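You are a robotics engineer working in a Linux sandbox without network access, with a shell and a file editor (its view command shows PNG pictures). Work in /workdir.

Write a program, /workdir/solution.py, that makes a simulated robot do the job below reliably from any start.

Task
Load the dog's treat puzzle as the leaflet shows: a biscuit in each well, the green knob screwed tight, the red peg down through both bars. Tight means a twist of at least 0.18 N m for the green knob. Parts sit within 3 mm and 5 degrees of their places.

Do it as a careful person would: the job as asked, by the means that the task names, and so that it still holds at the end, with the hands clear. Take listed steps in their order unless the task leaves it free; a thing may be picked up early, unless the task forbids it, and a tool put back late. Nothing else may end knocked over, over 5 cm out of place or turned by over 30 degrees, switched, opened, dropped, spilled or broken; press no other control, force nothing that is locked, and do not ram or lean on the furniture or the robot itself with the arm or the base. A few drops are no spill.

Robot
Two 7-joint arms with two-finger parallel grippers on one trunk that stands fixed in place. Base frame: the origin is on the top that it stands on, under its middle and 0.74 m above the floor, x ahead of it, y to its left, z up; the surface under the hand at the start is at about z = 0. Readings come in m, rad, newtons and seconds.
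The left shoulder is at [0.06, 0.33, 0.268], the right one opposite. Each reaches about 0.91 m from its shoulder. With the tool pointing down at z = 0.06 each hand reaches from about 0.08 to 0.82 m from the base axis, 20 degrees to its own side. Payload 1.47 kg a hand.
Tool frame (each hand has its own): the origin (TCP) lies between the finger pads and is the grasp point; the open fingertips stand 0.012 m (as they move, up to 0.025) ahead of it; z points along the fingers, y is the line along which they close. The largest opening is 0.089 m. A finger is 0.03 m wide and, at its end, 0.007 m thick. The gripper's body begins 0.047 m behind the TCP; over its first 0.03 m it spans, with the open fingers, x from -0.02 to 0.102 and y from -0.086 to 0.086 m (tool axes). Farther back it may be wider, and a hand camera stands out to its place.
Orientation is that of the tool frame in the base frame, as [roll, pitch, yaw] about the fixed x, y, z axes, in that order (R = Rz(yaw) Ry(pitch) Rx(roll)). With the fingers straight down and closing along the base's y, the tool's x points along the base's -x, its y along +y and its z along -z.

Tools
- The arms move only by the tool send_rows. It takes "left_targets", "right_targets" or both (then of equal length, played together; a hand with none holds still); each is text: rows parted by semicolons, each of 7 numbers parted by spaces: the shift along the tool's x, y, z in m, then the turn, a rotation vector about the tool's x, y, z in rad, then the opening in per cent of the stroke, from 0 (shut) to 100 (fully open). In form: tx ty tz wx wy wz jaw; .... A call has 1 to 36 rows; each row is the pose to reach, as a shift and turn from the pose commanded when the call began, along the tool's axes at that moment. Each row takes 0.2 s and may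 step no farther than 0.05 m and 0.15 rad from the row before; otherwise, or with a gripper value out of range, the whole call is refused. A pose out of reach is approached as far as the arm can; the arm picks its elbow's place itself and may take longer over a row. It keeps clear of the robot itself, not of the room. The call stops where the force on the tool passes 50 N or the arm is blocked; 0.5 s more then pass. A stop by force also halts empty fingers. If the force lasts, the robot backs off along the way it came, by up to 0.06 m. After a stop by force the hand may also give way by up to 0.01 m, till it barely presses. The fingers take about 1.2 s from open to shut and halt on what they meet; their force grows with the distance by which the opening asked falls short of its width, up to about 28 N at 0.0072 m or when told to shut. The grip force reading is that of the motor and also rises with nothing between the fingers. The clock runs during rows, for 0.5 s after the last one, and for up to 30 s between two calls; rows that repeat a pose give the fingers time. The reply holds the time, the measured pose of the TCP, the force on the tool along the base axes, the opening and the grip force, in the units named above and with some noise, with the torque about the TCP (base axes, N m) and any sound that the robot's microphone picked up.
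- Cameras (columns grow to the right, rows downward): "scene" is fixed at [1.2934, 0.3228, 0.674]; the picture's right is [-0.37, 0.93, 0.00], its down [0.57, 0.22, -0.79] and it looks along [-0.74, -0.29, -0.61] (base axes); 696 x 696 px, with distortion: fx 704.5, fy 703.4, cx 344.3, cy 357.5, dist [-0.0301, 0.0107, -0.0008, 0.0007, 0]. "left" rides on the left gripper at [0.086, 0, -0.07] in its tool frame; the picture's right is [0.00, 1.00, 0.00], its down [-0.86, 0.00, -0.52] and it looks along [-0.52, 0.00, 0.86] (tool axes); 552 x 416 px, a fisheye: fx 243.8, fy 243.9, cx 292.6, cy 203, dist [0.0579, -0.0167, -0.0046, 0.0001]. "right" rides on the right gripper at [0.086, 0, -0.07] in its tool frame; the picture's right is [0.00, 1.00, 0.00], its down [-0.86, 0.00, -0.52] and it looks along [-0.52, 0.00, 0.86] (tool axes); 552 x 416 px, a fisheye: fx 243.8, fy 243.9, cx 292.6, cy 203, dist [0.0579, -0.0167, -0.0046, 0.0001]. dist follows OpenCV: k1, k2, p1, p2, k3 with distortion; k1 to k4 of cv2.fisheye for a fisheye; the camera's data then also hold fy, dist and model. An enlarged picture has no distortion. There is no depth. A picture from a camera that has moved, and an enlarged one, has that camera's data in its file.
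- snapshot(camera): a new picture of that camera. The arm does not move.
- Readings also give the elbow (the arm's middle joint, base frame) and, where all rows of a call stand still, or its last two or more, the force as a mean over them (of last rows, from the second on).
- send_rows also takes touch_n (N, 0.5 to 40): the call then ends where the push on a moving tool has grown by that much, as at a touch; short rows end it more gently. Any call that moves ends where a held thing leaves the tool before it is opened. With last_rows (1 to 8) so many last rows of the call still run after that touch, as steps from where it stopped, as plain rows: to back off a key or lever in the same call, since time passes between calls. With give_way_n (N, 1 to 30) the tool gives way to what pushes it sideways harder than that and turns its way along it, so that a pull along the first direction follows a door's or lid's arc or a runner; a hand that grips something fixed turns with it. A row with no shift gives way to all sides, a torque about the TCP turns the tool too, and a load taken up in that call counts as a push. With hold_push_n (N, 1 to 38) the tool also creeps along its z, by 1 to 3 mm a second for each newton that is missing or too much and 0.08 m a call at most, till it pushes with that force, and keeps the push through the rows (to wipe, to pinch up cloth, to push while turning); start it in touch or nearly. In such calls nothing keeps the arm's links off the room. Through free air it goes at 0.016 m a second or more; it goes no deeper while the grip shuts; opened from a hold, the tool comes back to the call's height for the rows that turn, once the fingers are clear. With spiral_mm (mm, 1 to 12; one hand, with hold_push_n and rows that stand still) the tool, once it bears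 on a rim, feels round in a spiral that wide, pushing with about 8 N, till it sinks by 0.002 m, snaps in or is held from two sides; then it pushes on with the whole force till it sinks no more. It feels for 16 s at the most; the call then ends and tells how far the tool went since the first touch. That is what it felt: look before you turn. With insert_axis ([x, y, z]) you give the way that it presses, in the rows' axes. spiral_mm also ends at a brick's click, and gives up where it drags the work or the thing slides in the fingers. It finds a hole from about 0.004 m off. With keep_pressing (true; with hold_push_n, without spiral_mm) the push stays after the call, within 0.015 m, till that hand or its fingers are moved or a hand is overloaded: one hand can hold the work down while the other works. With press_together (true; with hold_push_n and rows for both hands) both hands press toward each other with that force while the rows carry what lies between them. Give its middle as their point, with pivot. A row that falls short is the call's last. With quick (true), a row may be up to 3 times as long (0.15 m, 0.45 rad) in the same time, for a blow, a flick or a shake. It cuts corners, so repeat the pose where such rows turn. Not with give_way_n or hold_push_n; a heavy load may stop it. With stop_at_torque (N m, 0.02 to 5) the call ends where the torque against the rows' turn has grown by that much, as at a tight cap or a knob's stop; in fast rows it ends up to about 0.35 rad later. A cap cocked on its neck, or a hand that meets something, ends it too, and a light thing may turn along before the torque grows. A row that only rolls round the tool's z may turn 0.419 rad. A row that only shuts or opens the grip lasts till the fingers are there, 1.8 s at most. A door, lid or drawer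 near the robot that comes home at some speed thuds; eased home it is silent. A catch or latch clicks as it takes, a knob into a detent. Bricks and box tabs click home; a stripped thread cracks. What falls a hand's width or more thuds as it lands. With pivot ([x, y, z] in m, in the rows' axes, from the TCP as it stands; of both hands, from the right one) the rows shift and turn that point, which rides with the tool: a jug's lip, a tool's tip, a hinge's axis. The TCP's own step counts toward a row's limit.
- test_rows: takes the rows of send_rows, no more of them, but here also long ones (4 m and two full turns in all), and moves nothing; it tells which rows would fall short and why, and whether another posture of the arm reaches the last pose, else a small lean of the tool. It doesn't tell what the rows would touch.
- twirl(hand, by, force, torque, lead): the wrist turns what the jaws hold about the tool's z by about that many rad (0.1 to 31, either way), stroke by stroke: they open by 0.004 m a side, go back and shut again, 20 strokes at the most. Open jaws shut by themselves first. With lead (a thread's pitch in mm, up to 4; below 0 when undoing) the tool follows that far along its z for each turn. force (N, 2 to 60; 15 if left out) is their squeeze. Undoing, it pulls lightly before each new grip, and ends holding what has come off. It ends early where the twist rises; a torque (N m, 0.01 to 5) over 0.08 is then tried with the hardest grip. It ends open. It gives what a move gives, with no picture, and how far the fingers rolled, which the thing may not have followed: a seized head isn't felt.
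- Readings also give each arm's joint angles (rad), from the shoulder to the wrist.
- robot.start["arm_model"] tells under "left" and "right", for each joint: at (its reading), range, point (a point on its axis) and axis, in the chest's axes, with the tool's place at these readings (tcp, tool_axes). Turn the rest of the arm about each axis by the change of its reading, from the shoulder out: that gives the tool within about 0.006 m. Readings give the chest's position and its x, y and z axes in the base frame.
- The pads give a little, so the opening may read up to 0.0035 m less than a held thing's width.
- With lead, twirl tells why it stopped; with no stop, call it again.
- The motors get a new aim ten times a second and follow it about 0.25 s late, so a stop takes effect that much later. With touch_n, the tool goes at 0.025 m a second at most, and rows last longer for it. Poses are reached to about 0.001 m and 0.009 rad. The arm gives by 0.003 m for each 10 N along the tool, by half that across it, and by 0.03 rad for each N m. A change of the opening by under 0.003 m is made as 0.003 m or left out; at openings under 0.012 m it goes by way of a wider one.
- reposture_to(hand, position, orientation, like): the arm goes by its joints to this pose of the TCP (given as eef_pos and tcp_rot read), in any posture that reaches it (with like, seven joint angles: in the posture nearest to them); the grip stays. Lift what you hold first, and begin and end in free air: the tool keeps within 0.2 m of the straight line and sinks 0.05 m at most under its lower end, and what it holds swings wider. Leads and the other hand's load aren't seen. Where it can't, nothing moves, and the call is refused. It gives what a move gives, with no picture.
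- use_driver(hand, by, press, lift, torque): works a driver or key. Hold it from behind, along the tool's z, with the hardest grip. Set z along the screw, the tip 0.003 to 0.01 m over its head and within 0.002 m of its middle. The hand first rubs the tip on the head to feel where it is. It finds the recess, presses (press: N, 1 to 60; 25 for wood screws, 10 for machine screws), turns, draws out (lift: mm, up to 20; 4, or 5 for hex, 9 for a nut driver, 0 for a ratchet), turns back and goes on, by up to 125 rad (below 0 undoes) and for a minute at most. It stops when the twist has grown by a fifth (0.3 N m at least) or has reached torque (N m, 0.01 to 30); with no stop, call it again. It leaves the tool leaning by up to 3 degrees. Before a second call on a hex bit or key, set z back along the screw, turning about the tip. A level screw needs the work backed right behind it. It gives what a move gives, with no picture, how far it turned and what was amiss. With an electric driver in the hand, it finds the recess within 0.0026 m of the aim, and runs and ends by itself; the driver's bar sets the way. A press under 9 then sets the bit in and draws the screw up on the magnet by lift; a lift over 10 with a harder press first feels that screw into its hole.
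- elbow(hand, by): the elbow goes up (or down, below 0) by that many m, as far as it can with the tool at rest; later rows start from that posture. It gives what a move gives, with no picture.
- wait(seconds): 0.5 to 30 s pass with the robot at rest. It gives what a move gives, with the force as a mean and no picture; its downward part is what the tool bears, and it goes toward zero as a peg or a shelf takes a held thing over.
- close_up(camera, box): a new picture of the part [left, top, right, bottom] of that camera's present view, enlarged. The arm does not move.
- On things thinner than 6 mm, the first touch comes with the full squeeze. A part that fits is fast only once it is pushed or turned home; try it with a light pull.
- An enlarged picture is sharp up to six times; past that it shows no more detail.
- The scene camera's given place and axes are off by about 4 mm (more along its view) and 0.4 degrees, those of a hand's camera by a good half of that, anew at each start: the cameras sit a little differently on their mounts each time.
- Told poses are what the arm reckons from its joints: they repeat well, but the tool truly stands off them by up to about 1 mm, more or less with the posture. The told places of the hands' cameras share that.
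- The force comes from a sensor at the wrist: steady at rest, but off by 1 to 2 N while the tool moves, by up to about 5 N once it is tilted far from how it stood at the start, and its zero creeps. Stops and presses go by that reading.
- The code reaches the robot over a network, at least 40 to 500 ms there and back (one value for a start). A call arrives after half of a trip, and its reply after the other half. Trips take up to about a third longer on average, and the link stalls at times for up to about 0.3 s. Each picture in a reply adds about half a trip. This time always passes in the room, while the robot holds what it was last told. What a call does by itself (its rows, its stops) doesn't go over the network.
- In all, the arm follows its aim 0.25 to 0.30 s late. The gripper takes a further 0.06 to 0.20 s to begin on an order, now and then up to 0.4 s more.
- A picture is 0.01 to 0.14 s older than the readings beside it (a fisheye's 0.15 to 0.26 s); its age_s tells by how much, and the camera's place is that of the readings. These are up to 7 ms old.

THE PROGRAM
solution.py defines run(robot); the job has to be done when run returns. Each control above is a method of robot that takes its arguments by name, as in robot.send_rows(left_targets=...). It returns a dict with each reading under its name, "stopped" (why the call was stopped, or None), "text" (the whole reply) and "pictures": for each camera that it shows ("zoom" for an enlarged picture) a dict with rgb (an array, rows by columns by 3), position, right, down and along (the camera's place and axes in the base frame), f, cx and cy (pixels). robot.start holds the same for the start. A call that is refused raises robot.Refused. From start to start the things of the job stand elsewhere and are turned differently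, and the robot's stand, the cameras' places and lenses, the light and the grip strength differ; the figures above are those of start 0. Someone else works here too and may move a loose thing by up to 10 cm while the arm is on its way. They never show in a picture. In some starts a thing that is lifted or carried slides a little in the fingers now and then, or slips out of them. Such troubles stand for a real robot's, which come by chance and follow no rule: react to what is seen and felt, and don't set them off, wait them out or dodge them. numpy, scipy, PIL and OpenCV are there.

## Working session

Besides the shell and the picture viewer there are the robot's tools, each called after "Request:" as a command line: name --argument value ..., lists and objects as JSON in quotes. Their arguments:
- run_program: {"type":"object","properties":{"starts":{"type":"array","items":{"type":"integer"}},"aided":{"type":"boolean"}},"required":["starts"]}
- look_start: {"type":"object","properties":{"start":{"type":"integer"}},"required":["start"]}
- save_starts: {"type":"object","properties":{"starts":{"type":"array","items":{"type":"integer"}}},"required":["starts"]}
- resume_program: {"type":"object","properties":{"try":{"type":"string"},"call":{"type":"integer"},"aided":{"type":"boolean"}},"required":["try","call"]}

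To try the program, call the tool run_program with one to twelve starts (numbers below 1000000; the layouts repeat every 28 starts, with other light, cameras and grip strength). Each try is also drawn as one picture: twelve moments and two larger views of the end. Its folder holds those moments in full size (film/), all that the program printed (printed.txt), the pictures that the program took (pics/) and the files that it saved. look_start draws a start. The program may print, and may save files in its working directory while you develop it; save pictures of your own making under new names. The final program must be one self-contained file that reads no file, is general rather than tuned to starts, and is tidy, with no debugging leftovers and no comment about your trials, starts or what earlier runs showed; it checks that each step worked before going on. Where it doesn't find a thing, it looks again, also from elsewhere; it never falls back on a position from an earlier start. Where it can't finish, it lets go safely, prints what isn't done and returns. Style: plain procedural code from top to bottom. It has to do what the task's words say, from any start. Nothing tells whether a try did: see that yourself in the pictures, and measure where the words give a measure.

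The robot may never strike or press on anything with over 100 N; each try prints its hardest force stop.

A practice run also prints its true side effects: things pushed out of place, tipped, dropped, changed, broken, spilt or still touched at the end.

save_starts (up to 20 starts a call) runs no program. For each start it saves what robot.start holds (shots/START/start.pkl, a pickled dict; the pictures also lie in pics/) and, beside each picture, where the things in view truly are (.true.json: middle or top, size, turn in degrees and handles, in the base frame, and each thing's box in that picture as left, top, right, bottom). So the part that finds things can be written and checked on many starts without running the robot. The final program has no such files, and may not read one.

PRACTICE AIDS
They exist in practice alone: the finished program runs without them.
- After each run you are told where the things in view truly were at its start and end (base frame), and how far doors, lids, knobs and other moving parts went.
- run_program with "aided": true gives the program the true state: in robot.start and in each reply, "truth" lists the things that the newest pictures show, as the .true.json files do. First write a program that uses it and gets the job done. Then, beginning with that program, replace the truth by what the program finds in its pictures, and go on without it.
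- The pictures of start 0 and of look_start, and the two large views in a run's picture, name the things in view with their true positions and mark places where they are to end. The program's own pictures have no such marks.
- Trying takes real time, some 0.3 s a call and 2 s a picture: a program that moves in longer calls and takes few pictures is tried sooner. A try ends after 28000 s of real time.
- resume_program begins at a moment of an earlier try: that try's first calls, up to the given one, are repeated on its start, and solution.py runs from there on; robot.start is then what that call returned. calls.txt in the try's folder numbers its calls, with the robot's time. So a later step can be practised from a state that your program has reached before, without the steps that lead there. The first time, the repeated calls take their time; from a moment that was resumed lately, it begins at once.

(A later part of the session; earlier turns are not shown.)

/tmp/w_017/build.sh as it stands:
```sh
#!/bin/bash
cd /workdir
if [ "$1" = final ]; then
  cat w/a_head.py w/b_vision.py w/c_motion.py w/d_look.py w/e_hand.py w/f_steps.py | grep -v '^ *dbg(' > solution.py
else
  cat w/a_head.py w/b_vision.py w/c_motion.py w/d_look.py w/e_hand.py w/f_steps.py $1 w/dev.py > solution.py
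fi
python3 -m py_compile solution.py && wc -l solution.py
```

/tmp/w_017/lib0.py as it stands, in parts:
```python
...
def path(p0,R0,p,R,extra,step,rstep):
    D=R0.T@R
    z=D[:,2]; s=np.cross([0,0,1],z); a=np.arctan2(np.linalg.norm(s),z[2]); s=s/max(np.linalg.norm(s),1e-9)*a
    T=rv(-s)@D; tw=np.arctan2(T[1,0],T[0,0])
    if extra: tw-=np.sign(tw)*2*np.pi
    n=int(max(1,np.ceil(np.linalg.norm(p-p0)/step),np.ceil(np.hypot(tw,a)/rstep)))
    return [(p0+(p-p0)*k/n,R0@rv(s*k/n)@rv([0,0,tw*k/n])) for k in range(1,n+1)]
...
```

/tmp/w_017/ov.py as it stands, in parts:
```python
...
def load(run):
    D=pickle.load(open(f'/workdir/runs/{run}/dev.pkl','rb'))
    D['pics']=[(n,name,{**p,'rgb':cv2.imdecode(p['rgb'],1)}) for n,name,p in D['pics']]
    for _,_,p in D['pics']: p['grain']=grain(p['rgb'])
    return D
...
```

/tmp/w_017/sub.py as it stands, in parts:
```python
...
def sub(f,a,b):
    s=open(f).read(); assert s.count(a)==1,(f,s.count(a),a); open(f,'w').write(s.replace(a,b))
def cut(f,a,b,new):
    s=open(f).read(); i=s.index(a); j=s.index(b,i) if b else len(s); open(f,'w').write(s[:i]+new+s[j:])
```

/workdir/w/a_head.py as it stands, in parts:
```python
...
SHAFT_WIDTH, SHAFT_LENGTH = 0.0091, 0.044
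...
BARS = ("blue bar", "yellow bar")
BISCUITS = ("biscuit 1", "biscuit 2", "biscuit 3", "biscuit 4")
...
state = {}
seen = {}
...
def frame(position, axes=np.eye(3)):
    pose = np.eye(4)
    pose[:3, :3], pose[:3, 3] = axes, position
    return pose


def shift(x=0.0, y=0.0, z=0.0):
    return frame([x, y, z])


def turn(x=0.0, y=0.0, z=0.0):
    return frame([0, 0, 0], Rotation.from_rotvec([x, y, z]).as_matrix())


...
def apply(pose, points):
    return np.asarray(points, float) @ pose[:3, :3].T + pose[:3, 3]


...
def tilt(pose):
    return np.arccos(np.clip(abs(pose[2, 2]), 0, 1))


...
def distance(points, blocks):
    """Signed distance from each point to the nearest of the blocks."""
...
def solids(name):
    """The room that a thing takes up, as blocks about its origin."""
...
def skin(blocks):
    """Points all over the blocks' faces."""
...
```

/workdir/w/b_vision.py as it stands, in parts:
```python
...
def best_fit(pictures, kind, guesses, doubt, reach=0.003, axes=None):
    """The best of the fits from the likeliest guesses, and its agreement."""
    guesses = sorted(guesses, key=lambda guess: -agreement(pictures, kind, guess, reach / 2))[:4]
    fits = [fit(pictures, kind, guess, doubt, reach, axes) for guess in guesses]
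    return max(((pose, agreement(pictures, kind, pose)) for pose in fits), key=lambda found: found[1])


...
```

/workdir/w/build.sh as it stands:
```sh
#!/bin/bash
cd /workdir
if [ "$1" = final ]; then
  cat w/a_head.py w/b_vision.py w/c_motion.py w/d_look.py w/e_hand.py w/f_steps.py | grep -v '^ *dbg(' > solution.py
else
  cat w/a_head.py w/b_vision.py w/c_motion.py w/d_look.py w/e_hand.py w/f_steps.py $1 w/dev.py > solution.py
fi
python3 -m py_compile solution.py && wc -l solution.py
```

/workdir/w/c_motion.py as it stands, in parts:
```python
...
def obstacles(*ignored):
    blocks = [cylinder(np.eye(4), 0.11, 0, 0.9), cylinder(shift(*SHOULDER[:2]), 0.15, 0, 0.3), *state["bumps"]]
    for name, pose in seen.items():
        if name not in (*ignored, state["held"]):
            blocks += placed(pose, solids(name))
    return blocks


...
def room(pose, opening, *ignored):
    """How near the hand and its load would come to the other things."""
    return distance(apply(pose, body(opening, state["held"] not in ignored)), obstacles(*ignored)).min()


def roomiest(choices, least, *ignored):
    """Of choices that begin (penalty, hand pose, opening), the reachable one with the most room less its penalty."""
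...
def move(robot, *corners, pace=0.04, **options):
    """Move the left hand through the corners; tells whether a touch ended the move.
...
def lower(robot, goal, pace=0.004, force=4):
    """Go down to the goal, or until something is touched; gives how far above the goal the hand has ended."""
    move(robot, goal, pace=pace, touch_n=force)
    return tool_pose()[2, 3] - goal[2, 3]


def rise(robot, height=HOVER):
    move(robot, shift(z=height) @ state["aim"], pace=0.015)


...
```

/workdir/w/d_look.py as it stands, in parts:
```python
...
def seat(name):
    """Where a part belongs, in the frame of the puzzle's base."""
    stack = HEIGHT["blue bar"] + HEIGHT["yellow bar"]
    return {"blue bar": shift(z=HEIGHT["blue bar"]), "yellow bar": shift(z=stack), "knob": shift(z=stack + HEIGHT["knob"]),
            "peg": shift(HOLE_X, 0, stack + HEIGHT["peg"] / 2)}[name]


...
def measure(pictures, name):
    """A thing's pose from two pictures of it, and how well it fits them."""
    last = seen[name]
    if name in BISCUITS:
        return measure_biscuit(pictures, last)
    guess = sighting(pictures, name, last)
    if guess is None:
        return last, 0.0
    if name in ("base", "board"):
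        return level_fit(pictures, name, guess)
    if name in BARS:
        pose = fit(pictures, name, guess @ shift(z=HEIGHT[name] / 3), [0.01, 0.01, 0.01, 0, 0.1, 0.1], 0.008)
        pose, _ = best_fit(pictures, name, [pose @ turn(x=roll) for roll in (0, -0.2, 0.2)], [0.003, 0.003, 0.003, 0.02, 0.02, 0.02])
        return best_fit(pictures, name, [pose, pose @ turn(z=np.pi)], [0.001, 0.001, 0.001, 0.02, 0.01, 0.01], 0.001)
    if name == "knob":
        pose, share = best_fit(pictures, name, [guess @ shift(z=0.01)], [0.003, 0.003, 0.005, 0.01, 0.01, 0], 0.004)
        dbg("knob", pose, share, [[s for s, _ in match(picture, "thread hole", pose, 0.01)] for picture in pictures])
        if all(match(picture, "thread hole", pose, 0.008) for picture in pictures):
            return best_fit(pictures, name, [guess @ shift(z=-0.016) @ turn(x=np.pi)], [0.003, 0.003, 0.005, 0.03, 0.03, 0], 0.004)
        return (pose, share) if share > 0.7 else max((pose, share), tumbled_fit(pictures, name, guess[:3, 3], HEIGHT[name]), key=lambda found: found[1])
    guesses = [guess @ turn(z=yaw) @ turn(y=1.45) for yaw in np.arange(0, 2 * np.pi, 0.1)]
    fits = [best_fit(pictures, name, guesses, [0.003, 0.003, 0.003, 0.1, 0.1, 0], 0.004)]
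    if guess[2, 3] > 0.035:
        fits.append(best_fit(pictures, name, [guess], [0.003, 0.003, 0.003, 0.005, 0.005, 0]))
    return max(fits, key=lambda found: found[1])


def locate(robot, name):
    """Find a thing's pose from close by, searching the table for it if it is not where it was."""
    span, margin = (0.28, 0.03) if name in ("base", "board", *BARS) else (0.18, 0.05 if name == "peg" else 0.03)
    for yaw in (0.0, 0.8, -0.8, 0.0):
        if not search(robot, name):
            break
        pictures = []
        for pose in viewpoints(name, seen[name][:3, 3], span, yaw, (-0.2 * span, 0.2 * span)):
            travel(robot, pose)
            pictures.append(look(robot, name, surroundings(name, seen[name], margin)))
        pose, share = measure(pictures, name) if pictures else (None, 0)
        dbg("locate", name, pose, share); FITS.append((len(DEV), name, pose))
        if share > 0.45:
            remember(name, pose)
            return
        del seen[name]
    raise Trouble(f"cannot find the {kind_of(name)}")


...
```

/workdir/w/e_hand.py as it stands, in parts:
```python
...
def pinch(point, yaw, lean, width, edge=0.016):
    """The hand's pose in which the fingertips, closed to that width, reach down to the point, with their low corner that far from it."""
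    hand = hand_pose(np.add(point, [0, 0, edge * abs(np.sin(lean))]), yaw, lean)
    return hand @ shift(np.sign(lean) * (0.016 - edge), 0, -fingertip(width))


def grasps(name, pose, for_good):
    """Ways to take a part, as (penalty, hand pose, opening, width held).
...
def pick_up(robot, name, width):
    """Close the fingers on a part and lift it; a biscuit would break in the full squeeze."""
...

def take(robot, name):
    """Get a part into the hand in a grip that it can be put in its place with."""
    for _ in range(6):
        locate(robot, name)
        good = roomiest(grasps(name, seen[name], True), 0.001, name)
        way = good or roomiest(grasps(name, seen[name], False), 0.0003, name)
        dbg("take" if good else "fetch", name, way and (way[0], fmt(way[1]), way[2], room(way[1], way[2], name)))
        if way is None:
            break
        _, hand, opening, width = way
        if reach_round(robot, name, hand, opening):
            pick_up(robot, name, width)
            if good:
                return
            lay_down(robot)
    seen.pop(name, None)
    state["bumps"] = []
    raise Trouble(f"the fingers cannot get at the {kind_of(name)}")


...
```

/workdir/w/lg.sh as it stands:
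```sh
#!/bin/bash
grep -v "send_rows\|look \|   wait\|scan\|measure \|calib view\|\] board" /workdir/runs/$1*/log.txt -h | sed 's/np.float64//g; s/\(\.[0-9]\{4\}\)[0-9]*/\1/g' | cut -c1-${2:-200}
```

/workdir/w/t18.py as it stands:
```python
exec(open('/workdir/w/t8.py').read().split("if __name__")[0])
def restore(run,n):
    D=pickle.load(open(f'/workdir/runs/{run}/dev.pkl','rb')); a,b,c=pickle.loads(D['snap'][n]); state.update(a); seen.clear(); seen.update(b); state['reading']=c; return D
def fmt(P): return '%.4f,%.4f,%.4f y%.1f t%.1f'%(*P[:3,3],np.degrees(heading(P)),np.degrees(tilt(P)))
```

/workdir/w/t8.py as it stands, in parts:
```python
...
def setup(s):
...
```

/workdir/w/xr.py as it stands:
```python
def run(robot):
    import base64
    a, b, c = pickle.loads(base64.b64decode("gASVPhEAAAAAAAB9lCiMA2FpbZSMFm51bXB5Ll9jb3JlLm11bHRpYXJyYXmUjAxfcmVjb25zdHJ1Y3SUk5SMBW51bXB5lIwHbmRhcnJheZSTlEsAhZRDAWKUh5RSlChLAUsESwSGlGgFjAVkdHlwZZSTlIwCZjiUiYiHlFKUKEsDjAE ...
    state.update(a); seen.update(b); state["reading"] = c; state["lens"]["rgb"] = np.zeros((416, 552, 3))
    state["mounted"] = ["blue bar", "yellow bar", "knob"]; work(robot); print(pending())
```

```bash
cd /workdir; cat > /tmp/e.py <<'E'
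import sys; sys.path.insert(0,'/workdir/w'); from sub import *
sub(H,'''def take(robot, name):''','''def draw_out(robot, name):
    """Press the shut fingertips on a part that they cannot get round and drag it toward more room; one that rolls goes mainly lengthwise."""
    pose = seen[name]
    points, topward = apply(pose, skin(solids(name))), np.arctan2(pose[1, 2], pose[0, 2])
    middle = pose[:3, 3] if name == "peg" else points.mean(0)
    walls = [wall for wall in obstacles(name) if skin([wall])[:, 2].max() > points[:, 2].min() + 0.002]
    least, sideways = min(distance(points, walls).min(), 0.002) - 0.002, 0.012 if tilt(pose) > 0.7 else 0.03
    ways = [apply(turn(z=topward), [along, side * sideways, 0]) for along in np.linspace(-0.12, 0.12, 9) for side in (-1, 0, 1)]
    way = max((way for way in ways if distance(points + np.linspace(0, way, 9)[:, None], walls).min() > least),
              key=lambda way: min(distance(middle + way, walls), 0.035) - 0.05 * np.linalg.norm(way))
    choices = [(0.002 * abs(np.cos(yaw)) + 0.1 * abs(off), pinch([*middle[:2], points[:, 2].max()], topward + yaw, 0, 0) @ shift(x=off), 0.0)
               for yaw in np.arange(0, 2 * np.pi, np.pi / 6) for off in (0, -0.009, 0.009)]
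    best = roomiest([choice for choice in choices if room(shift(*way) @ choice[1], 0.0, name) > 0.0005], 0.0005, name)
    dbg("draw out", name, way, best and best[1])
    if best is None or not way.any():
        return False
    if reach_round(robot, name, shift(z=0.002) @ best[1], 0.0):
        lower(robot, shift(z=-0.006) @ state["aim"], 0.001, 2)
        move(robot, shift(*way) @ state["aim"], pace=0.005, hold_push_n=3)
        rise(robot)
        seen[name] = shift(*way) @ pose
    return True


def take(robot, name):''')
sub(H,'''        if way is None:
            break
        _, hand, opening, width = way
        if reach_round(robot, name, hand, opening):
            pick_up(robot, name, width)
''','''        if way is None:
            if name in BARS or not draw_out(robot, name):
                break
        elif reach_round(robot, name, *way[1:3]):
            pick_up(robot, name, way[3])
''')
cut(Dl,'''    guesses = [guess @ turn(z=yaw) @ turn(y=1.45)''','''def locate(''','''    fits = [best_fit(pictures, name, [guess], [0.003, 0.003, 0.003, 0.005, 0.005, 0])] if guess[2, 3] > 0.035 else []
    for _ in range(0 if fits and fits[0][1] > 0.8 else 2):
        lying = [frame(guess[:3, 3]) @ turn(z=yaw) @ turn(y=tip) for yaw in np.arange(0, 2 * np.pi, 0.1) for tip in (1.45, 1.75)]
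        free = [pose for pose in lying if distance(apply(pose, [0, 0, -SHAFT_LENGTH]), obstacles(name)) > -0.002]
        fits.append(best_fit(pictures, name, free or lying, [0.003, 0.003, 0.003, 0.1, 0.1, 0], 0.004))
        guess = fits[-1][0]
    return max(fits, key=lambda found: found[1])


''')
E
python3 /tmp/e.py; cat w/sub.py; grep -n "def locate" -B12 -A3 w/d_look.py
cat > w/ta.py <<'E'
exec(open('/workdir/w/t18.py').read())
def dbg(*a): print(*[fmt(x) if getattr(x,'shape',0)==(4,4) else x for x in a])
def reach_round(*a): return False
for s,n in((3,532),(21,608),(23,583),(26,617)):
    D=restore(f'028_start{s}',n-1); seen['peg']=[f[2] for f in D['fits'] if f[0]==n][0]
    t=time.time(); print(s,seen['peg'][:3,3].round(3),seen['peg'][:3,2].round(2),draw_out(None,'peg'),time.time()-t)
for s,p in((1,(0.0215,-0.1047)),(3,(-0.1362,0.0705)),(7,(-0.0077,0.1033)),(7,(-0.1399,0.0673)),(21,(-0.0738,0.1096)),(21,(.05,.1033))):
    setup(s); [seen.pop(n,None) for n in BISCUITS]; state['mounted']=[];seen['blue bar']=seen['base']@seat('blue bar'); seen['biscuit 1']=seen['base']@shift(*p,-0.025)
    print(s,seen['biscuit 1'][:3,3].round(3),draw_out(None,'biscuit 1'))
E
python3 w/ta.py
```

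```text
A,B,C,Dl,H,S=['/workdir/w/'+n for n in('a_head.py','b_vision.py','c_motion.py','d_look.py','e_hand.py','f_steps.py')]
def sub(f,a,b):
    s=open(f).read(); assert s.count(a)==1,(f,s.count(a),a); open(f,'w').write(s.replace(a,b))
def cut(f,a,b,new):
    s=open(f).read(); i=s.index(a); j=s.index(b,i) if b else len(s); open(f,'w').write(s[:i]+new+s[j:])
183-        if all(match(picture, "thread hole", pose, 0.008) for picture in pictures):
184-            return best_fit(pictures, name, [guess @ shift(z=-0.016) @ turn(x=np.pi)], [0.003, 0.003, 0.005, 0.03, 0.03, 0], 0.004)
185-        return (pose, share) if share > 0.7 else max((pose, share), tumbled_fit(pictures, name, guess[:3, 3], HEIGHT[name]), key=lambda found: found[1])
186-    fits = [best_fit(pictures, name, [guess], [0.003, 0.003, 0.003, 0.005, 0.005, 0])] if guess[2, 3] > 0.035 else []
187-    for _ in range(0 if fits and fits[0][1] > 0.8 else 2):
188-        lying = [frame(guess[:3, 3]) @ turn(z=yaw) @ turn(y=tip) for yaw in np.arange(0, 2 * np.pi, 0.1) for tip in (1.45, 1.75)]
189-        free = [pose for pose in lying if distance(apply(pose, [0, 0, -SHAFT_LENGTH]), obstacles(name)) > -0.002]
190-        fits.append(best_fit(pictures, name, free or lying, [0.003, 0.003, 0.003, 0.1, 0.1, 0], 0.004))
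191-        guess = fits[-1][0]
192-    return max(fits, key=lambda found: found[1])
193-
194-
195:def locate(robot, name):
196-    """Find a thing's pose from close by, searching the table for it if it is not where it was."""
197-    span, margin = (0.28, 0.03) if name in ("base", "board", *BARS) else (0.18, 0.05 if name == "peg" else 0.03)
198-    for yaw in (0.0, 0.8, -0.8, 0.0):
draw out peg [0. 0. 0.] 0.4193,-0.0342,0.0444 y173.9 t0.0
3 [ 0.428 -0.035  0.012] [0.11 0.99 0.12] False 0.3893754482269287
draw out peg [-0.02736153  0.11683898  0.        ] 0.4379,0.0340,0.0437 y-166.8 t0.0
21 [0.447 0.036 0.011] [-0.23  0.97  0.08] True 0.5775892734527588
draw out peg [ 0.00347953 -0.01148446  0.        ] 0.4239,-0.0078,0.0496 y-73.1 t0.0
23 [ 0.424 -0.008  0.01 ] [ 0.94  0.28 -0.19] True 0.3605308532714844
draw out peg [0.11893765 0.01994579 0.        ] 0.4667,-0.1432,0.0429 y93.8 t0.0
26 [ 0.467 -0.152  0.01 ] [-0.99 -0.07  0.12] True 0.4645252227783203
draw out biscuit 1 [0.   0.03 0.  ] 0.5669,0.1229,0.0373 y90.0 t0.0
1 [0.567 0.114 0.013] True
draw out biscuit 1 [ 0.03 -0.03  0.  ] None
3 [ 0.706 -0.05   0.013] False
draw out biscuit 1 [0.12 0.   0.  ] 0.6037,-0.1092,0.0373 y90.0 t0.0
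7 [ 0.604 -0.1    0.013] True
draw out biscuit 1 [ 0.03 -0.03  0.  ] None
7 [ 0.732 -0.053  0.013] False
draw out biscuit 1 [0.09 0.   0.  ] None
21 [ 0.669 -0.107  0.013] False
draw out biscuit 1 [0.12 0.   0.  ] 0.5451,-0.1230,0.0373 y90.0 t0.0
21 [ 0.545 -0.114  0.013] True
```

```bash
cd /workdir; cat > /tmp/e.py <<'E'
import sys; sys.path.insert(0,'/workdir/w'); from sub import *
cut(H,'def draw_out(robot, name):','def take(robot, name):','''def way_out(name):
    """The shortest free way to where the fingers fit round a small part, and the pose of the shut fingers on its top; or None.

    A part that rolls has to go mainly lengthwise.
    """
    pose = seen[name]
    points, topward = apply(pose, skin(solids(name))), np.arctan2(pose[1, 2], pose[0, 2])
    top = [*(pose[:2, 3] if name == "peg" else points.mean(0)[:2]), points[:, 2].max()]
    presses = [(0.002 * abs(np.cos(yaw)) + 0.1 * abs(off) + 0.01 * abs(lean), pinch(top, topward + yaw, lean, 0, 0) @ shift(x=off), 0.0)
               for yaw in np.arange(0, 2 * np.pi, np.pi / 6) for lean, off in ((0, 0), (0, -0.009), (0, 0.009), (0.4, 0), (-0.4, 0))]
    least, across = min(distance(points, obstacles(name)).min(), 0.002) - 0.002, 0.012 if tilt(pose) > 0.7 else 0.03
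    ways = [apply(turn(z=topward), [along, side * across, 0]) for along in np.linspace(-0.14, 0.14, 15) for side in (-1, 0, 1)]
    for way in sorted(ways, key=np.linalg.norm)[1:]:
        if distance(points + np.linspace(0, way, 9)[:, None], obstacles(name)).min() > least:
            if roomiest(grasps(name, shift(*way) @ pose, pose[2, 2] > 0.99), 0.002, name):
                best = roomiest([press for press in presses if room(shift(*way) @ press[1], 0.0, name) > 0.0005], 0.0005, name)
                if best:
                    return way, best[1]
    return None


def draw_out(robot, name, way, hand):
    """Press the shut fingertips lightly on a part and drag it along the way."""
    dbg("draw out", name, way, hand)
    if reach_round(robot, name, shift(z=0.002) @ hand, 0.0):
        lower(robot, shift(z=-0.006) @ state["aim"], 0.001, 2)
        move(robot, shift(*way) @ state["aim"], pace=0.005, hold_push_n=3)
        seen[name] = shift(*way) @ seen[name]
        rise(robot)


''')
sub(H,'''        if way is None:
            if name in BARS or not draw_out(robot, name):
                break
        elif reach_round''','''        if way is None:
            escape = name not in BARS and way_out(name)
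            if not escape:
                break
            draw_out(robot, name, *escape)
        elif reach_round''')
E
python3 /tmp/e.py
cat > w/ta.py <<'E'
exec(open('/workdir/w/t18.py').read())
def show(n):
    t=time.time(); r=way_out(n); print(s,seen[n][:3,3].round(3),seen[n][:3,2].round(2),r and (r[0].round(3),fmt(r[1])),'%.1fs'%(time.time()-t))
for s,n in((3,532),(21,608),(23,583),(26,617)):
    D=restore(f'028_start{s}',n-1); seen['peg']=[f[2] for f in D['fits'] if f[0]==n][0]; show('peg')
for s,p in((1,(0.0215,-0.1047)),(3,(-0.1362,0.0705)),(7,(-0.0077,0.1033)),(7,(-0.1399,0.0673)),(21,(-0.0738,0.1096)),(21,(.05,.1033))):
    setup(s); [seen.pop(n,None) for n in BISCUITS]; state['mounted']=[];seen['blue bar']=seen['base']@seat('blue bar'); seen['biscuit 1']=seen['base']@shift(*p,-0.025); show('biscuit 1')
E
python3 w/ta.py; for s in 3 21 26; do grep -E "STEP the peg" runs/028_start$s/log.txt | head -3 | tr '\n' ' '; echo; done
```

```text
3 [ 0.428 -0.035  0.012] [0.11 0.99 0.12] (array([-0.002, -0.02 ,  0.   ]), '0.4193,-0.0342,0.0444 y173.9 t0.0') 1.8s
21 [0.447 0.036 0.011] [-0.23  0.97  0.08] (array([-0.018,  0.078,  0.   ]), '0.4379,0.0340,0.0437 y-166.8 t0.0') 7.0s
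23 [ 0.424 -0.008  0.01 ] [ 0.94  0.28 -0.19] (array([ 0.003, -0.011,  0.   ]), '0.4239,-0.0078,0.0496 y-73.1 t0.0') 0.6s
26 [ 0.467 -0.152  0.01 ] [-0.99 -0.07  0.12] (array([0.019, 0.013, 0.   ]), '0.4667,-0.1432,0.0429 y93.8 t0.0') 3.4s
1 [0.567 0.114 0.013] [0. 0. 1.] (array([0.  , 0.03, 0.  ]), '0.5669,0.1229,0.0373 y90.0 t0.0') 2.6s
3 [ 0.706 -0.05   0.013] [0. 0. 1.] None 0.7s
7 [ 0.604 -0.1    0.013] [0. 0. 1.] (array([-0.04, -0.03,  0.  ]), '0.6082,-0.1029,0.0416 y-30.0 t22.9') 6.5s
7 [ 0.732 -0.053  0.013] [0. 0. 1.] None 0.4s
21 [ 0.669 -0.107  0.013] [0. 0. 1.] None 5.6s
21 [ 0.545 -0.114  0.013] [0. 0. 1.] None 5.8s
[384] STEP the peg through both bars [418] STEP the peg through both bars [443] STEP the peg through both bars 
[381] STEP the peg through both bars [426] STEP the peg through both bars [451] STEP the peg through both bars 
[429] STEP the peg through both bars [471] STEP the peg through both bars [504] STEP the peg through both bars 
```

```bash
cd /workdir; cat > w/res.py <<'E'
"""python3 w/res.py RUN:CALL,RUN:CALL 'code' : builds solution.py that restores the state after CALL and runs code"""
import sys,pickle,base64,subprocess,textwrap
blobs={}
for item in sys.argv[1].split(','):
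    r,n=item.split(':'); D=pickle.load(open(f'/workdir/runs/{r}/dev.pkl','rb')); s=D['snap'][int(n)]
    blobs[pickle.loads(s)[2]['clock']]=base64.b64encode(s).decode()
open('/workdir/w/xr.py','w').write(f'''def run(robot):
    import base64
    blobs = {blobs!r}
    a, b, c = pickle.loads(base64.b64decode(blobs[min(blobs, key=lambda t: abs(t - robot.start["clock"]))]))
    state.update(a); seen.update(b); state["reading"] = c; state["lens"]["rgb"] = np.zeros((416, 552, 3))
'''+textwrap.indent(sys.argv[2],'    ')+'\n')
print(list(blobs)); subprocess.run(['/workdir/w/build.sh','w/xr.py'])
E
python3 w/res.py 028_start3:418,028_start21:426,028_start26:471 'work(robot); recover(robot); print([s[0] for s in pending()])'; sed -n '416,420p' runs/028_start3/calls.txt | cut -c1-120; grep -n "^\[41[6-9]\]" runs/028_start3/log.txt | cut -c1-120
```

```text
1471 solution.py
[822.5, 942.1, 817.3]
416 817.5 s close_up
417 822.5 s wait
418 822.7 s close_up
419 825.1 s send_rows
420 826.6 s wait
581:[416] look peg f 605.7000
582:[416] measure peg [['0.89'], ['0.85']]
583:[416] locate peg 0.4279,-0.0353,0.0110 y85.7 t83.3 0.8684
584:[417]    wait {'seconds': 0.8} n1 822.5000 [0.3963, -0.0717, 0.1273] [3.142, 0.004, -0.002] F [0.1, 0.4, -0.3] gap 0
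585:[418] look base f 252.9000
586:[418] still base 0.5703,0.0203,0.0380 y-180.0 t0.0 0.9205 moved 0.0006
587:[418] seated peg 0.0964,0.0555,-0.0700 y-94.3 t83.3
588:[418] STEP the peg through both bars
589:[419]    send_rows {} n6 825.1000 [0.5627, -0.0369, 0.2688] [3.141, 0.006, -0.003] F [-0.2, 0.2, -0.5] gap 0.0317 0.
```

Request:
resume_program --try "028_start3" --call 418 --aided true

```text
start 3: the program ran to its end; ended at 1144 s after 160 calls; force stops 0; side effects: none; picture: runs/029_start3/film.png
truly, at the start (base frame, m): treat puzzle base middle [0.57, 0.02, 0.042], turned 180.0 degrees; blue bar middle [0.838, 0.069, 0.024], turned 180.0 degrees; yellow bar middle [0.822, -0.021, 0.02], turned 176.0 degrees; dog biscuit middle [0.37, 0.08, 0.013], turned 180.0 degrees; dog biscuit middle [0.246, -0.178, 0.007], turned 47.0 degrees; dog biscuit middle [0.151, 0.195, 0.007], turned -34.0 degrees; dog biscuit middle [0.37, 0.02, 0.013], turned 180.0 degrees; red peg middle [0.284, 0.026, 0.014], turned 142.0 degrees; green knob middle [0.309, -0.044, 0.019], turned 94.0 degrees; treat puzzle leaflet middle [0.575, -0.242, 0.133], turned 175.0 degrees; coffee maker water tank middle [0.552, -0.49, 0.277], turned 90.0 degrees; biscuit board middle [0.31, 0.02, 0.014], turned 180.0 degrees; coffee maker brew button middle [0.625, -0.46, 0.372], slid to -0.0 (shut 0.0, open 0.003); capsule coffee maker cord middle [0.44, -0.543, 0.189]; capsule coffee maker socket switch middle [0.398, -0.554, 0.309], turned to 9.0 degrees (shut -9.0, open 9.0); capsule coffee maker middle [0.65, -0.49, 0.285], turned 90.0 degrees
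truly, at the end (base frame, m): treat puzzle base middle [0.57, 0.02, 0.042], turned 180.0 degrees; blue bar middle [0.57, 0.02, 0.048], turned -180.0 degrees; yellow bar middle [0.569, 0.02, 0.064], turned -180.0 degrees; dog biscuit middle [0.645, 0.018, 0.03], turned 180.0 degrees; dog biscuit middle [0.647, 0.02, 0.05], turned 48.0 degrees; dog biscuit middle [0.492, 0.021, 0.05], turned -29.0 degrees; dog biscuit middle [0.49, 0.019, 0.03], turned 177.0 degrees; red peg middle [0.523, 0.02, 0.059], turned 74.0 degrees; green knob middle [0.57, 0.02, 0.082], turned 165.0 degrees; treat puzzle leaflet middle [0.575, -0.242, 0.133], turned 175.0 degrees; capsule coffee maker socket switch middle [0.398, -0.554, 0.309], turned to 9.0 degrees (shut -9.0, open 9.0); biscuit board middle [0.31, 0.02, 0.014], turned 180.0 degrees; capsule coffee maker plug middle [0.406, -0.58, 0.275], turned 90.0 degrees; bar board middle [0.838, 0.024, 0.007], turned 180.0 degrees; capsule coffee maker cord middle [0.44, -0.543, 0.189]
truly, parts that move: coffee maker brew button slides from 0 (shut) to 3 (open) mm: -0 at the start, -0 to -0 on the way, -0 at the end; capsule coffee maker socket switch turns from -9 (shut) to 9 (open) degrees: 9 at the start, 9 to 9 on the way, 9 at the end
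Trouble: the arm stopped: stopped in row 16 (left hand): the held thing left the tool; the commanded pose is now the measured one
[]
```

Request:
resume_program --try "028_start21" --call 426 --aided true

```text
start 21: the program ran to its end; ended at 1743 s after 327 calls; force stops 0; side effects: none; picture: runs/030_start21/film.png
truly, at the start (base frame, m): treat puzzle base middle [0.584, -0.006, 0.042], turned -174.0 degrees; blue bar middle [0.855, 0.065, 0.024], turned 180.0 degrees; yellow bar middle [0.855, -0.025, 0.02], turned 180.0 degrees; dog biscuit middle [0.118, 0.017, 0.007], turned 137.0 degrees; dog biscuit middle [0.296, -0.196, 0.007], turned 130.0 degrees; dog biscuit middle [0.33, -0.118, 0.007], turned -12.0 degrees; dog biscuit middle [0.37, 0.02, 0.013], turned 180.0 degrees; red peg middle [0.26, -0.035, 0.039], turned 180.0 degrees; green knob middle [0.345, -0.04, 0.019], turned 180.0 degrees; treat puzzle leaflet middle [0.592, -0.251, 0.133], turned 175.0 degrees; coffee maker water tank middle [0.552, -0.49, 0.277], turned 90.0 degrees; capsule coffee maker cord middle [0.44, -0.543, 0.189]; capsule coffee maker middle [0.65, -0.49, 0.285], turned 90.0 degrees; biscuit board middle [0.31, 0.02, 0.014], turned 180.0 degrees; coffee maker lid middle [0.721, -0.49, 0.399], turned to -0.0 degrees (shut 0.0, open 85.0)
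truly, at the end (base frame, m): treat puzzle base middle [0.584, -0.006, 0.042], turned -174.0 degrees; blue bar middle [0.584, -0.006, 0.048], turned -174.0 degrees; yellow bar middle [0.585, -0.006, 0.064], turned -174.0 degrees; dog biscuit middle [0.507, -0.013, 0.05], turned 135.0 degrees; dog biscuit middle [0.661, 0.003, 0.05], turned 95.0 degrees; dog biscuit middle [0.505, -0.015, 0.03], turned -10.0 degrees; dog biscuit middle [0.661, 0.004, 0.03], turned 177.0 degrees; red peg middle [0.539, -0.011, 0.059], turned 15.0 degrees; green knob middle [0.584, -0.006, 0.082], turned 61.0 degrees; treat puzzle leaflet middle [0.592, -0.251, 0.133], turned 175.0 degrees; biscuit board middle [0.304, 0.026, 0.014], turned -176.0 degrees; bar board middle [0.855, 0.02, 0.007], turned 180.0 degrees; capsule coffee maker cord middle [0.44, -0.543, 0.189]
truly, parts that move: coffee maker lid turns from 0 (shut) to 85 (open) degrees: -0 at the start, -0 to -0 on the way, -0 at the end
Trouble: the fingers cannot get at the peg
Trouble: the fingers cannot get at the peg
Trouble: the fingers cannot get at the peg
Trouble: the fingers cannot get at the peg
[]
```

Request:
resume_program --try "028_start26" --call 471 --aided true

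```text
start 26: the program ran to its end; ended at 1175 s after 178 calls; force stops 0; side effects: none; picture: runs/031_start26/film.png
truly, at the start (base frame, m): treat puzzle base middle [0.57, 0.02, 0.042], turned 180.0 degrees; blue bar middle [0.821, 0.079, 0.024], turned -25.0 degrees; yellow bar middle [0.855, -0.025, 0.02], turned -180.0 degrees; dog biscuit middle [0.317, -0.209, 0.007], turned -80.0 degrees; dog biscuit middle [0.31, 0.08, 0.013], turned -180.0 degrees; dog biscuit middle [0.154, -0.089, 0.007], turned 68.0 degrees; dog biscuit middle [0.37, 0.02, 0.013], turned -180.0 degrees; red peg middle [0.273, -0.06, 0.016], turned -31.0 degrees; green knob middle [0.345, -0.04, 0.019], turned -180.0 degrees; biscuit board middle [0.31, 0.02, 0.014], turned -180.0 degrees; treat puzzle leaflet middle [0.565, -0.259, 0.133], turned 178.0 degrees; coffee maker water tank middle [0.552, -0.49, 0.277], turned 90.0 degrees; capsule coffee maker cord middle [0.44, -0.543, 0.189]; coffee maker power button middle [0.625, -0.52, 0.372], slid to -0.0 (shut 0.0, open 0.003)
truly, at the end (base frame, m): treat puzzle base middle [0.57, 0.02, 0.042], turned -180.0 degrees; blue bar middle [0.57, 0.02, 0.048], turned -180.0 degrees; yellow bar middle [0.57, 0.02, 0.064], turned -180.0 degrees; dog biscuit middle [0.647, 0.02, 0.05], turned -100.0 degrees; dog biscuit middle [0.647, 0.021, 0.03], turned -180.0 degrees; dog biscuit middle [0.492, 0.02, 0.05], turned 68.0 degrees; dog biscuit middle [0.492, 0.021, 0.03], turned -180.0 degrees; red peg middle [0.524, 0.02, 0.059], turned -69.0 degrees; green knob middle [0.57, 0.02, 0.082], turned 71.0 degrees; biscuit board middle [0.31, 0.02, 0.014], turned 180.0 degrees; treat puzzle leaflet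 middle [0.565, -0.259, 0.133], turned 178.0 degrees; bar board middle [0.855, 0.02, 0.007], turned -180.0 degrees; capsule coffee maker cord middle [0.44, -0.543, 0.189]
truly, parts that move: coffee maker power button slides from 0 (shut) to 3 (open) mm: -0 at the start, -0 to -0 on the way, -0 at the end
Trouble: the arm stopped: stopped in row 5 (left hand): the held thing left the tool; the commanded pose is now the measured one
[]
```

```bash
cd /workdir; for r in 029_start3 030_start21 031_start26; do echo "== $r"; grep -E "draw out|fetch|take peg|locate peg|TROUBLE|hold_push|left the tool|held peg" runs/$r/log.txt | sed 's/np.float64//g; s/\(\.[0-9]\{4\}\)[0-9]*/\1/g' | cut -c1-175 | head -42; done
```

```text
== 029_start3
[71] locate peg 0.4281,-0.0353,0.0122 y85.9 t82.8 0.8615
[71] fetch peg None
[71] draw out peg [-0.0021 -0.0198  0.        ] 0.4281,-0.0353,0.0449 y173.9 t0.0
[79]    send_rows {'hold_push_n': 3} n5 987.0000 [0.426, -0.0549, 0.0441] [-3.14, -0.002, 3.028] F [-0.3, 1.7, 3.0] gap 0.0000 21.9000 J7 -1.8800  2.9s
[87] locate peg 0.4257,-0.0548,0.0115 y85.9 t83.0 0.9008
[87] fetch peg (0.002, '0.4210,-0.1042,0.0268 y84.5 t0.0', 0.0231, (0.0037))
[96] held peg 0.9712 slid [-0.27 -0.11  1.4 ] swung [ 0.001 -0.01  -0.001]
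[97]    send_rows {} n16 1028.1000 [0.2985, 0.0502, 0.0843] [3.14, -0.014, 0.002] F [0.0, 0.2, -0.2] gap 0.0000 23.1000 J7 0.8120 stopped in row 16 (left hand): the held thing
[97] TROUBLE the arm stopped: stopped in row 16 (left hand): the held thing left the tool; the commanded pose is now the measured one
[106] locate peg 0.3196,0.0513,0.0165 y-16.2 t83.3 0.9615
[128] locate peg 0.3197,0.0513,0.0170 y-16.2 t83.2 0.9923
[128] take peg (0.0, '0.3269,0.0494,0.0371 y-15.0 t17.2', 0.034, (0.0137))
[138] held peg 1.0000 slid [-0.75 -0.18 -0.09] swung [ 0.001 -0.001  0.002]
[153] locate peg 0.5228,0.0208,0.0798 y-0.3 t5.8 0.8889
== 030_start21
[71] locate peg 0.4466,0.0363,0.0115 y101.0 t82.3 0.8841
[71] fetch peg None
[71] draw out peg [-0.0168  0.0782  0.        ] 0.4378,0.0344,0.0443 y-167.9 t0.0
[79]    send_rows {'hold_push_n': 3} n17 1135.4000 [0.4204, 0.1123, 0.0298] [-3.142, -0.002, -2.917] F [-0.4, -0.1, -0.7] gap 0.0000 22.3000 J7 -1.9880  5.2s
[87] locate peg 0.4295,0.1146,0.0115 y101.8 t82.3 0.0000
[97] locate peg 0.4490,0.0237,0.0106 y103.0 t82.1 0.8750
[97] fetch peg None
[97] draw out peg [-0.0237  0.0564  0.        ] 0.4401,0.0219,0.0435 y-168.5 t0.0
[105]    send_rows {'hold_push_n': 3} n13 1204.1000 [0.4168, 0.0783, 0.0296] [3.14, 0.0, -2.93] F [0.1, 0.2, -0.7] gap 0.0000 23.0000 J7 -2.5320  4.6s
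[113] locate peg 0.4255,0.0801,0.0106 y103.5 t82.1 0.0000
[124] locate peg 0.4408,0.0063,0.0115 y107.7 t83.0 0.8214
[124] fetch peg None
[124] TROUBLE the fingers cannot get at the peg
[135] locate peg 0.4409,0.0061,0.0121 y108.2 t86.8 0.7579
[151] locate peg 0.4408,0.0063,0.0115 y108.1 t87.3 0.7621
[151] fetch peg None
[151] TROUBLE the fingers cannot get at the peg
[160] locate peg 0.4407,0.0062,0.0118 y108.2 t86.9 0.7834
[176] locate peg 0.4409,0.0061,0.0118 y108.3 t86.9 0.7585
[176] fetch peg None
[176] TROUBLE the fingers cannot get at the peg
[185] locate peg 0.4406,0.0060,0.0110 y108.7 t85.7 0.7792
[204] locate peg 0.4405,0.0062,0.0109 y108.4 t86.6 0.8343
[204] fetch peg None
[204] TROUBLE the fingers cannot get at the peg
[213] locate peg 0.4404,0.0059,0.0109 y114.7 t83.4 0.8341
[232] locate peg 0.4406,0.0062,0.0110 y113.6 t87.7 0.7574
[232] fetch peg None
[232] draw out peg [-0.0281  0.0308  0.        ] 0.4325,0.0024,0.0429 y-154.4 t0.0
[239]    send_rows {'hold_push_n': 3} n9 1519.7000 [0.4042, 0.033, 0.0388] [-3.142, 0.0, -2.707] F [-0.3, 0.2, -0.8] gap 0.0000 22.2000 J7 -1.2880  3.7s
[246] locate peg 0.4386,-0.0028,0.0118 y108.9 t83.1 0.8243
[246] fetch peg None
[246] draw out peg [-0.0065 -0.0223  0.        ] 0.4386,-0.0028,0.0446 y-165.4 t0.0
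[254]    send_rows {'hold_push_n': 3} n5 1563.1000 [0.4323, -0.0249, 0.0447] [3.138, 0.0, -2.904] F [-0.4, 1.2, 2.0] gap 0.0000 22.0000 J7 -1.5220  2.7s
[262] locate peg 0.4431,-0.0234,0.0113 y98.2 t83.2 0.8227
[262] fetch peg None
[262] draw out peg [-0.0118 -0.0021   0.        ] 0.4431,-0.0234,0.0440 y-169.6 t0.0
[270]    send_rows {'hold_push_n': 3} n3 1604.5000 [0.4317, -0.0252, 0.0441] [3.138, 0.002, -2.98] F [-1.0, 1.8, 3.5] gap 0.0000 22.6000 J7 -1.5660  2.0s
[278] locate peg 0.4384,-0.0317,0.0111 y97.3 t83.4 0.8360
[278] fetch peg (0.0027, '0.4438,-0.0610,0.0264 y100.5 t0.0', 0.0161, (0.0019))
[287] held peg 0.9398 slid [-0.08  0.53  0.27] swung [ 0.001 -0.002  0.001]
[298] locate peg 0.3481,0.0503,0.0172 y-0.0 t83.1 0.9385
== 031_start26
[71] locate peg 0.4674,-0.1520,0.0113 y-176.7 t83.1 0.8211
[71] fetch peg None
[71] draw out peg [0.0191 0.0133 0.        ] 0.4668,-0.1430,0.0440 y93.9 t0.0
[78]    send_rows {'hold_push_n': 3} n5 976.2000 [0.487, -0.1303, 0.0447] [3.142, 0.004, 1.629] F [-1.0, -0.2, 3.5] gap 0.0000 22.6000 J7 2.4140  1.8s
[85] locate peg 0.4758,-0.1431,0.0118 y177.8 t80.8 0.7583
[85] fetch peg None
[85] draw out peg [0.0002 0.0119 0.        ] 0.4758,-0.1431,0.0449 y88.9 t0.0
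[92]    send_rows {'hold_push_n': 3} n3 1010.4000 [0.4763, -0.1309, 0.0447] [-3.14, 0.0, 1.515] F [-0.9, 0.1, 3.3] gap 0.0000 22.0000 J7 2.3130  1.6s
[99] locate peg 0.4771,-0.1369,0.0104 y177.6 t82.5 0.7978
[99] fetch peg None
[99] draw out peg [0.0006 0.0119 0.        ] 0.4771,-0.1369,0.0432 y86.7 t0.0
[106]    send_rows {'hold_push_n': 3} n3 1041.2000 [0.4789, -0.1244, 0.0353] [-3.141, 0.004, 1.52] F [0.6, -0.1, -0.2] gap 0.0000 23.0000 J7 2.2900  1.4s
[113] locate peg 0.5176,-0.1373,0.0094 y177.6 t83.8 0.8316
[113] fetch peg (0.0075, '0.5474,-0.1381,0.0271 y178.5 t0.0', 0.0161, (0.0005))
[123] held peg 0.9241 slid [ 0.3   0.37 -1.3 ] swung [-0.001  0.001 -0.015]
[124]    send_rows {} n24 1079.1000 [0.5105, -0.1056, 0.0858] [-3.138, 0.0, -2.639] F [0.9, -0.1, 0.0] gap 0.0000 22.7000 J7 -1.6090 stopped in row 5 (left hand): the held thi
[124] TROUBLE the arm stopped: stopped in row 5 (left hand): the held thing left the tool; the commanded pose is now the measured one
[133] locate peg 0.4584,-0.1361,0.0112 y9.5 t86.6 0.7402
[149] locate peg 0.4581,-0.1357,0.0103 y11.5 t83.7 0.8145
[149] take peg (0.0078, '0.4706,-0.1335,0.0338 y10.0 t22.9', 0.027, (0.0010))
[159] held peg 0.9553 slid [-0.44  0.97 -0.85] swung [0.004 0.01  0.009]
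[171] locate peg 0.5233,0.0199,0.0794 y-0.3 t5.5 0.8472
```

```bash
cd /workdir; cat > /tmp/e.py <<'E'
import sys; sys.path.insert(0,'/workdir/w'); from sub import *
sub(H,'''        move(robot, shift(*way) @ state["aim"], pace=0.005, hold_push_n=3)
''','''        pressed = shift(z=-0.001) @ state["aim"]
        move(robot, pressed, shift(*way) @ pressed, pace=0.005, touch_n=10)
''')
E
python3 /tmp/e.py; grep -v "send_rows\|   wait" runs/028_start11/log.txt | sed 's/np.float64//g; s/\(\.[0-9]\{4\}\)[0-9]*/\1/g' | awk -F'[][]' '$2<75' | grep -v "look \|scan biscuit\|scan knob\|scan peg\|bar" | cut -c1-150 | head -50; grep -B6 "does not reach" runs/028_start26/log.txt | sed 's/np.float64//g; s/\(\.[0-9]\{4\}\)[0-9]*/\1/g'| cut -c1-190
```

```text
[5]    reposture_to {'hand': 'left', 'position': [0.58, 0.27, 0.33], 'orientation': [3.1415, 0, 0], 'like': [-0.6, 0.55, 0.8, 1.6, -0.45, 1.4, 0.3]} n
[7] leaflet 0.6608,-0.2523,-0.0039 y3.0 t0.1 0.9467
[9] scan base 0.7264 0.5642,0.0042,0.0380 y-180.0 t0.0
[9] scan fit base 0.4738 0.5644,0.0033,0.0380 y-179.2 t0.0
[9] scan base 0.5138 0.5642,0.1142,0.0380 y0.3 t0.0
[9] scan fit base 0.2565 0.5632,0.1136,0.0380 y0.6 t0.0
[9] scan board 0.3705 0.4546,0.0246,0.0090 y-0.2 t0.0
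[9] scan fit board 0.3348 0.4546,0.0249,0.0090 y93.2 t0.0
[11] scan base 0.6377 0.5642,0.0002,0.0380 y-180.0 t0.0
[11] scan fit base 0.5227 0.5641,-0.0008,0.0380 y-179.5 t0.0
[11] scan base 0.4439 0.5642,0.1102,0.0380 y0.3 t0.0
[11] scan fit base 0.2342 0.5633,0.1092,0.0380 y0.6 t0.0
[11] scan board 0.4665 0.4546,0.0186,0.0090 y-0.2 t0.0
[11] scan board 0.4082 0.5286,0.0026,0.0090 y2.6 t0.0
[13] scan board 0.8887 0.3026,0.0206,0.0090 y-0.2 t0.0
[13] scan fit board 0.6714 0.3041,0.0220,0.0090 y-179.8 t0.0
[25] scan base 0.3998 0.4262,0.0082,0.0380 y178.7 t0.0
[25] scan fit base 0.3049 0.4255,0.0082,0.0380 y178.8 t0.0
[31] scan base 0.4860 0.5682,0.0042,0.0380 y-180.0 t0.0
[31] scan fit base 0.4860 0.5685,0.0047,0.0380 y-179.8 t0.0
[31] scan base 0.4087 0.7102,0.0082,0.0380 y-178.1 t0.0
[31] scan fit base 0.4087 0.7102,0.0076,0.0380 y-177.8 t0.0
[33] scan base 0.6075 0.5662,-0.0058,0.0380 y-180.0 t0.0
[33] scan fit base 0.5431 0.5677,-0.0066,0.0380 y-179.8 t0.0
[33] scan base 0.4024 0.5662,0.1042,0.0380 y0.3 t0.0
[33] scan fit base 0.2275 0.5652,0.1035,0.0380 y0.6 t0.0
[35] scan base 0.6931 0.5662,0.0002,0.0380 y-180.0 t0.0
[35] scan fit base 0.5212 0.5658,-0.0002,0.0380 y-179.5 t0.0
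[35] scan base 0.4994 0.5662,0.1102,0.0380 y0.3 t0.0
[35] scan fit base 0.4014 0.5667,0.1098,0.0380 y0.3 t0.0
[41] TROUBLE cannot find the base of the puzzle
[46]    reposture_to {'hand': 'left', 'position': [0.58, 0.27, 0.33], 'orientation': [3.1415, 0, 0], 'like': [-0.6, 0.55, 0.8, 1.6, -0.45, 1.4, 0.3]} 
[48] leaflet 0.6614,-0.2524,-0.0042 y3.3 t0.3 0.9722
[50] scan base 0.6087 0.5662,0.0042,0.0380 y-180.0 t0.0
[50] scan fit base 0.5673 0.5668,0.0044,0.0380 y-179.6 t0.0
[53] calib view 0.5694,0.0072,0.0324 y-179.5 t0.5 1.0000
[56] calib view 0.5683,-0.0053,0.0323 y-179.5 t0.3 1.0000
[59] calib view 0.5648,0.0010,0.0322 y-179.6 t0.5 0.9936
[59] calib [-0.     -0.0016 -0.008   0.006   0.0042  0.0021 -0.0051  0.0038 -0.
 -0.0001  0.      0.0017] rms 0.2202 3
[71] measure board [['0.87', '0.41'], ['0.92', '0.41']]
[71] locate board 0.3100,0.0199,0.0090 y-179.9 t0.0 0.9168
[71] STEP a biscuit in each well of the base
[161]    send_rows {} n11 235.1000 [0.2322, -0.1718, 0.0854] [3.14, -0.546, -0.002] F [0.3, 0.1, 0.4] gap 0.0536 0.1000 J7 2.1360  3.1s
[162]    wait {'seconds': 0.8} n1 236.5000 [0.232, -0.1718, 0.0853] [3.14, -0.548, -0.002] F [0.0, 0.2, 0.2] gap 0.0536 0.0000 J7 2.1360  1.2s
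[163] look biscuit 3 f 960.4000
[164]    send_rows {} n2 237.8000 [0.2318, -0.2246, 0.0853] [-3.142, -0.548, -0.002] F [0.4, 0.0, 0.5] gap 0.0536 0.0000 J7 2.1030  1.1s
[165]    send_rows {} n1 238.6000 [0.2319, -0.2243, 0.0853] [3.14, -0.548, -0.002] F [0.5, -0.1, 0.5] gap 0.0536 0.0000 J7 2.1050  0.7s
[166]    send_rows {} n1 239.4000 [0.2319, -0.2244, 0.0853] [3.14, -0.548, -0.002] F [0.4, 0.1, 0.4] gap 0.0536 0.0000 J7 2.1050  0.8s
[166] TROUBLE the arm does not reach its goal
--
[179]    send_rows {} n1 258.8000 [0.2185, -0.172, 0.0618] [3.138, -0.798, 0.007] F [0.0, 0.3, 0.1] gap 0.0536 0.1000 J7 2.0190  2.4s
[180]    wait {'seconds': 0.8} n1 260.2000 [0.2182, -0.1721, 0.0619] [3.138, -0.801, 0.005] F [0.4, 0.0, 0.3] gap 0.0536 0.1000 J7 2.0210  1.2s
[181] look biscuit 3 f 926.3000
[182]    send_rows {} n2 261.1000 [0.2182, -0.1721, 0.0619] [3.138, -0.801, 0.005] F [0.3, 0.0, 0.5] gap 0.0536 0.0000 J7 2.0210  0.9s
[183]    send_rows {} n2 262.2000 [0.2182, -0.1721, 0.0619] [3.138, -0.801, 0.005] F [0.2, 0.2, 0.4] gap 0.0536 0.0000 J7 2.0210  0.9s
[184]    send_rows {} n2 263.0000 [0.2182, -0.1721, 0.0619] [3.138, -0.801, 0.005] F [0.4, 0.1, 0.4] gap 0.0536 0.1000 J7 2.0210  0.8s
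[184] TROUBLE the arm does not reach its goal
```

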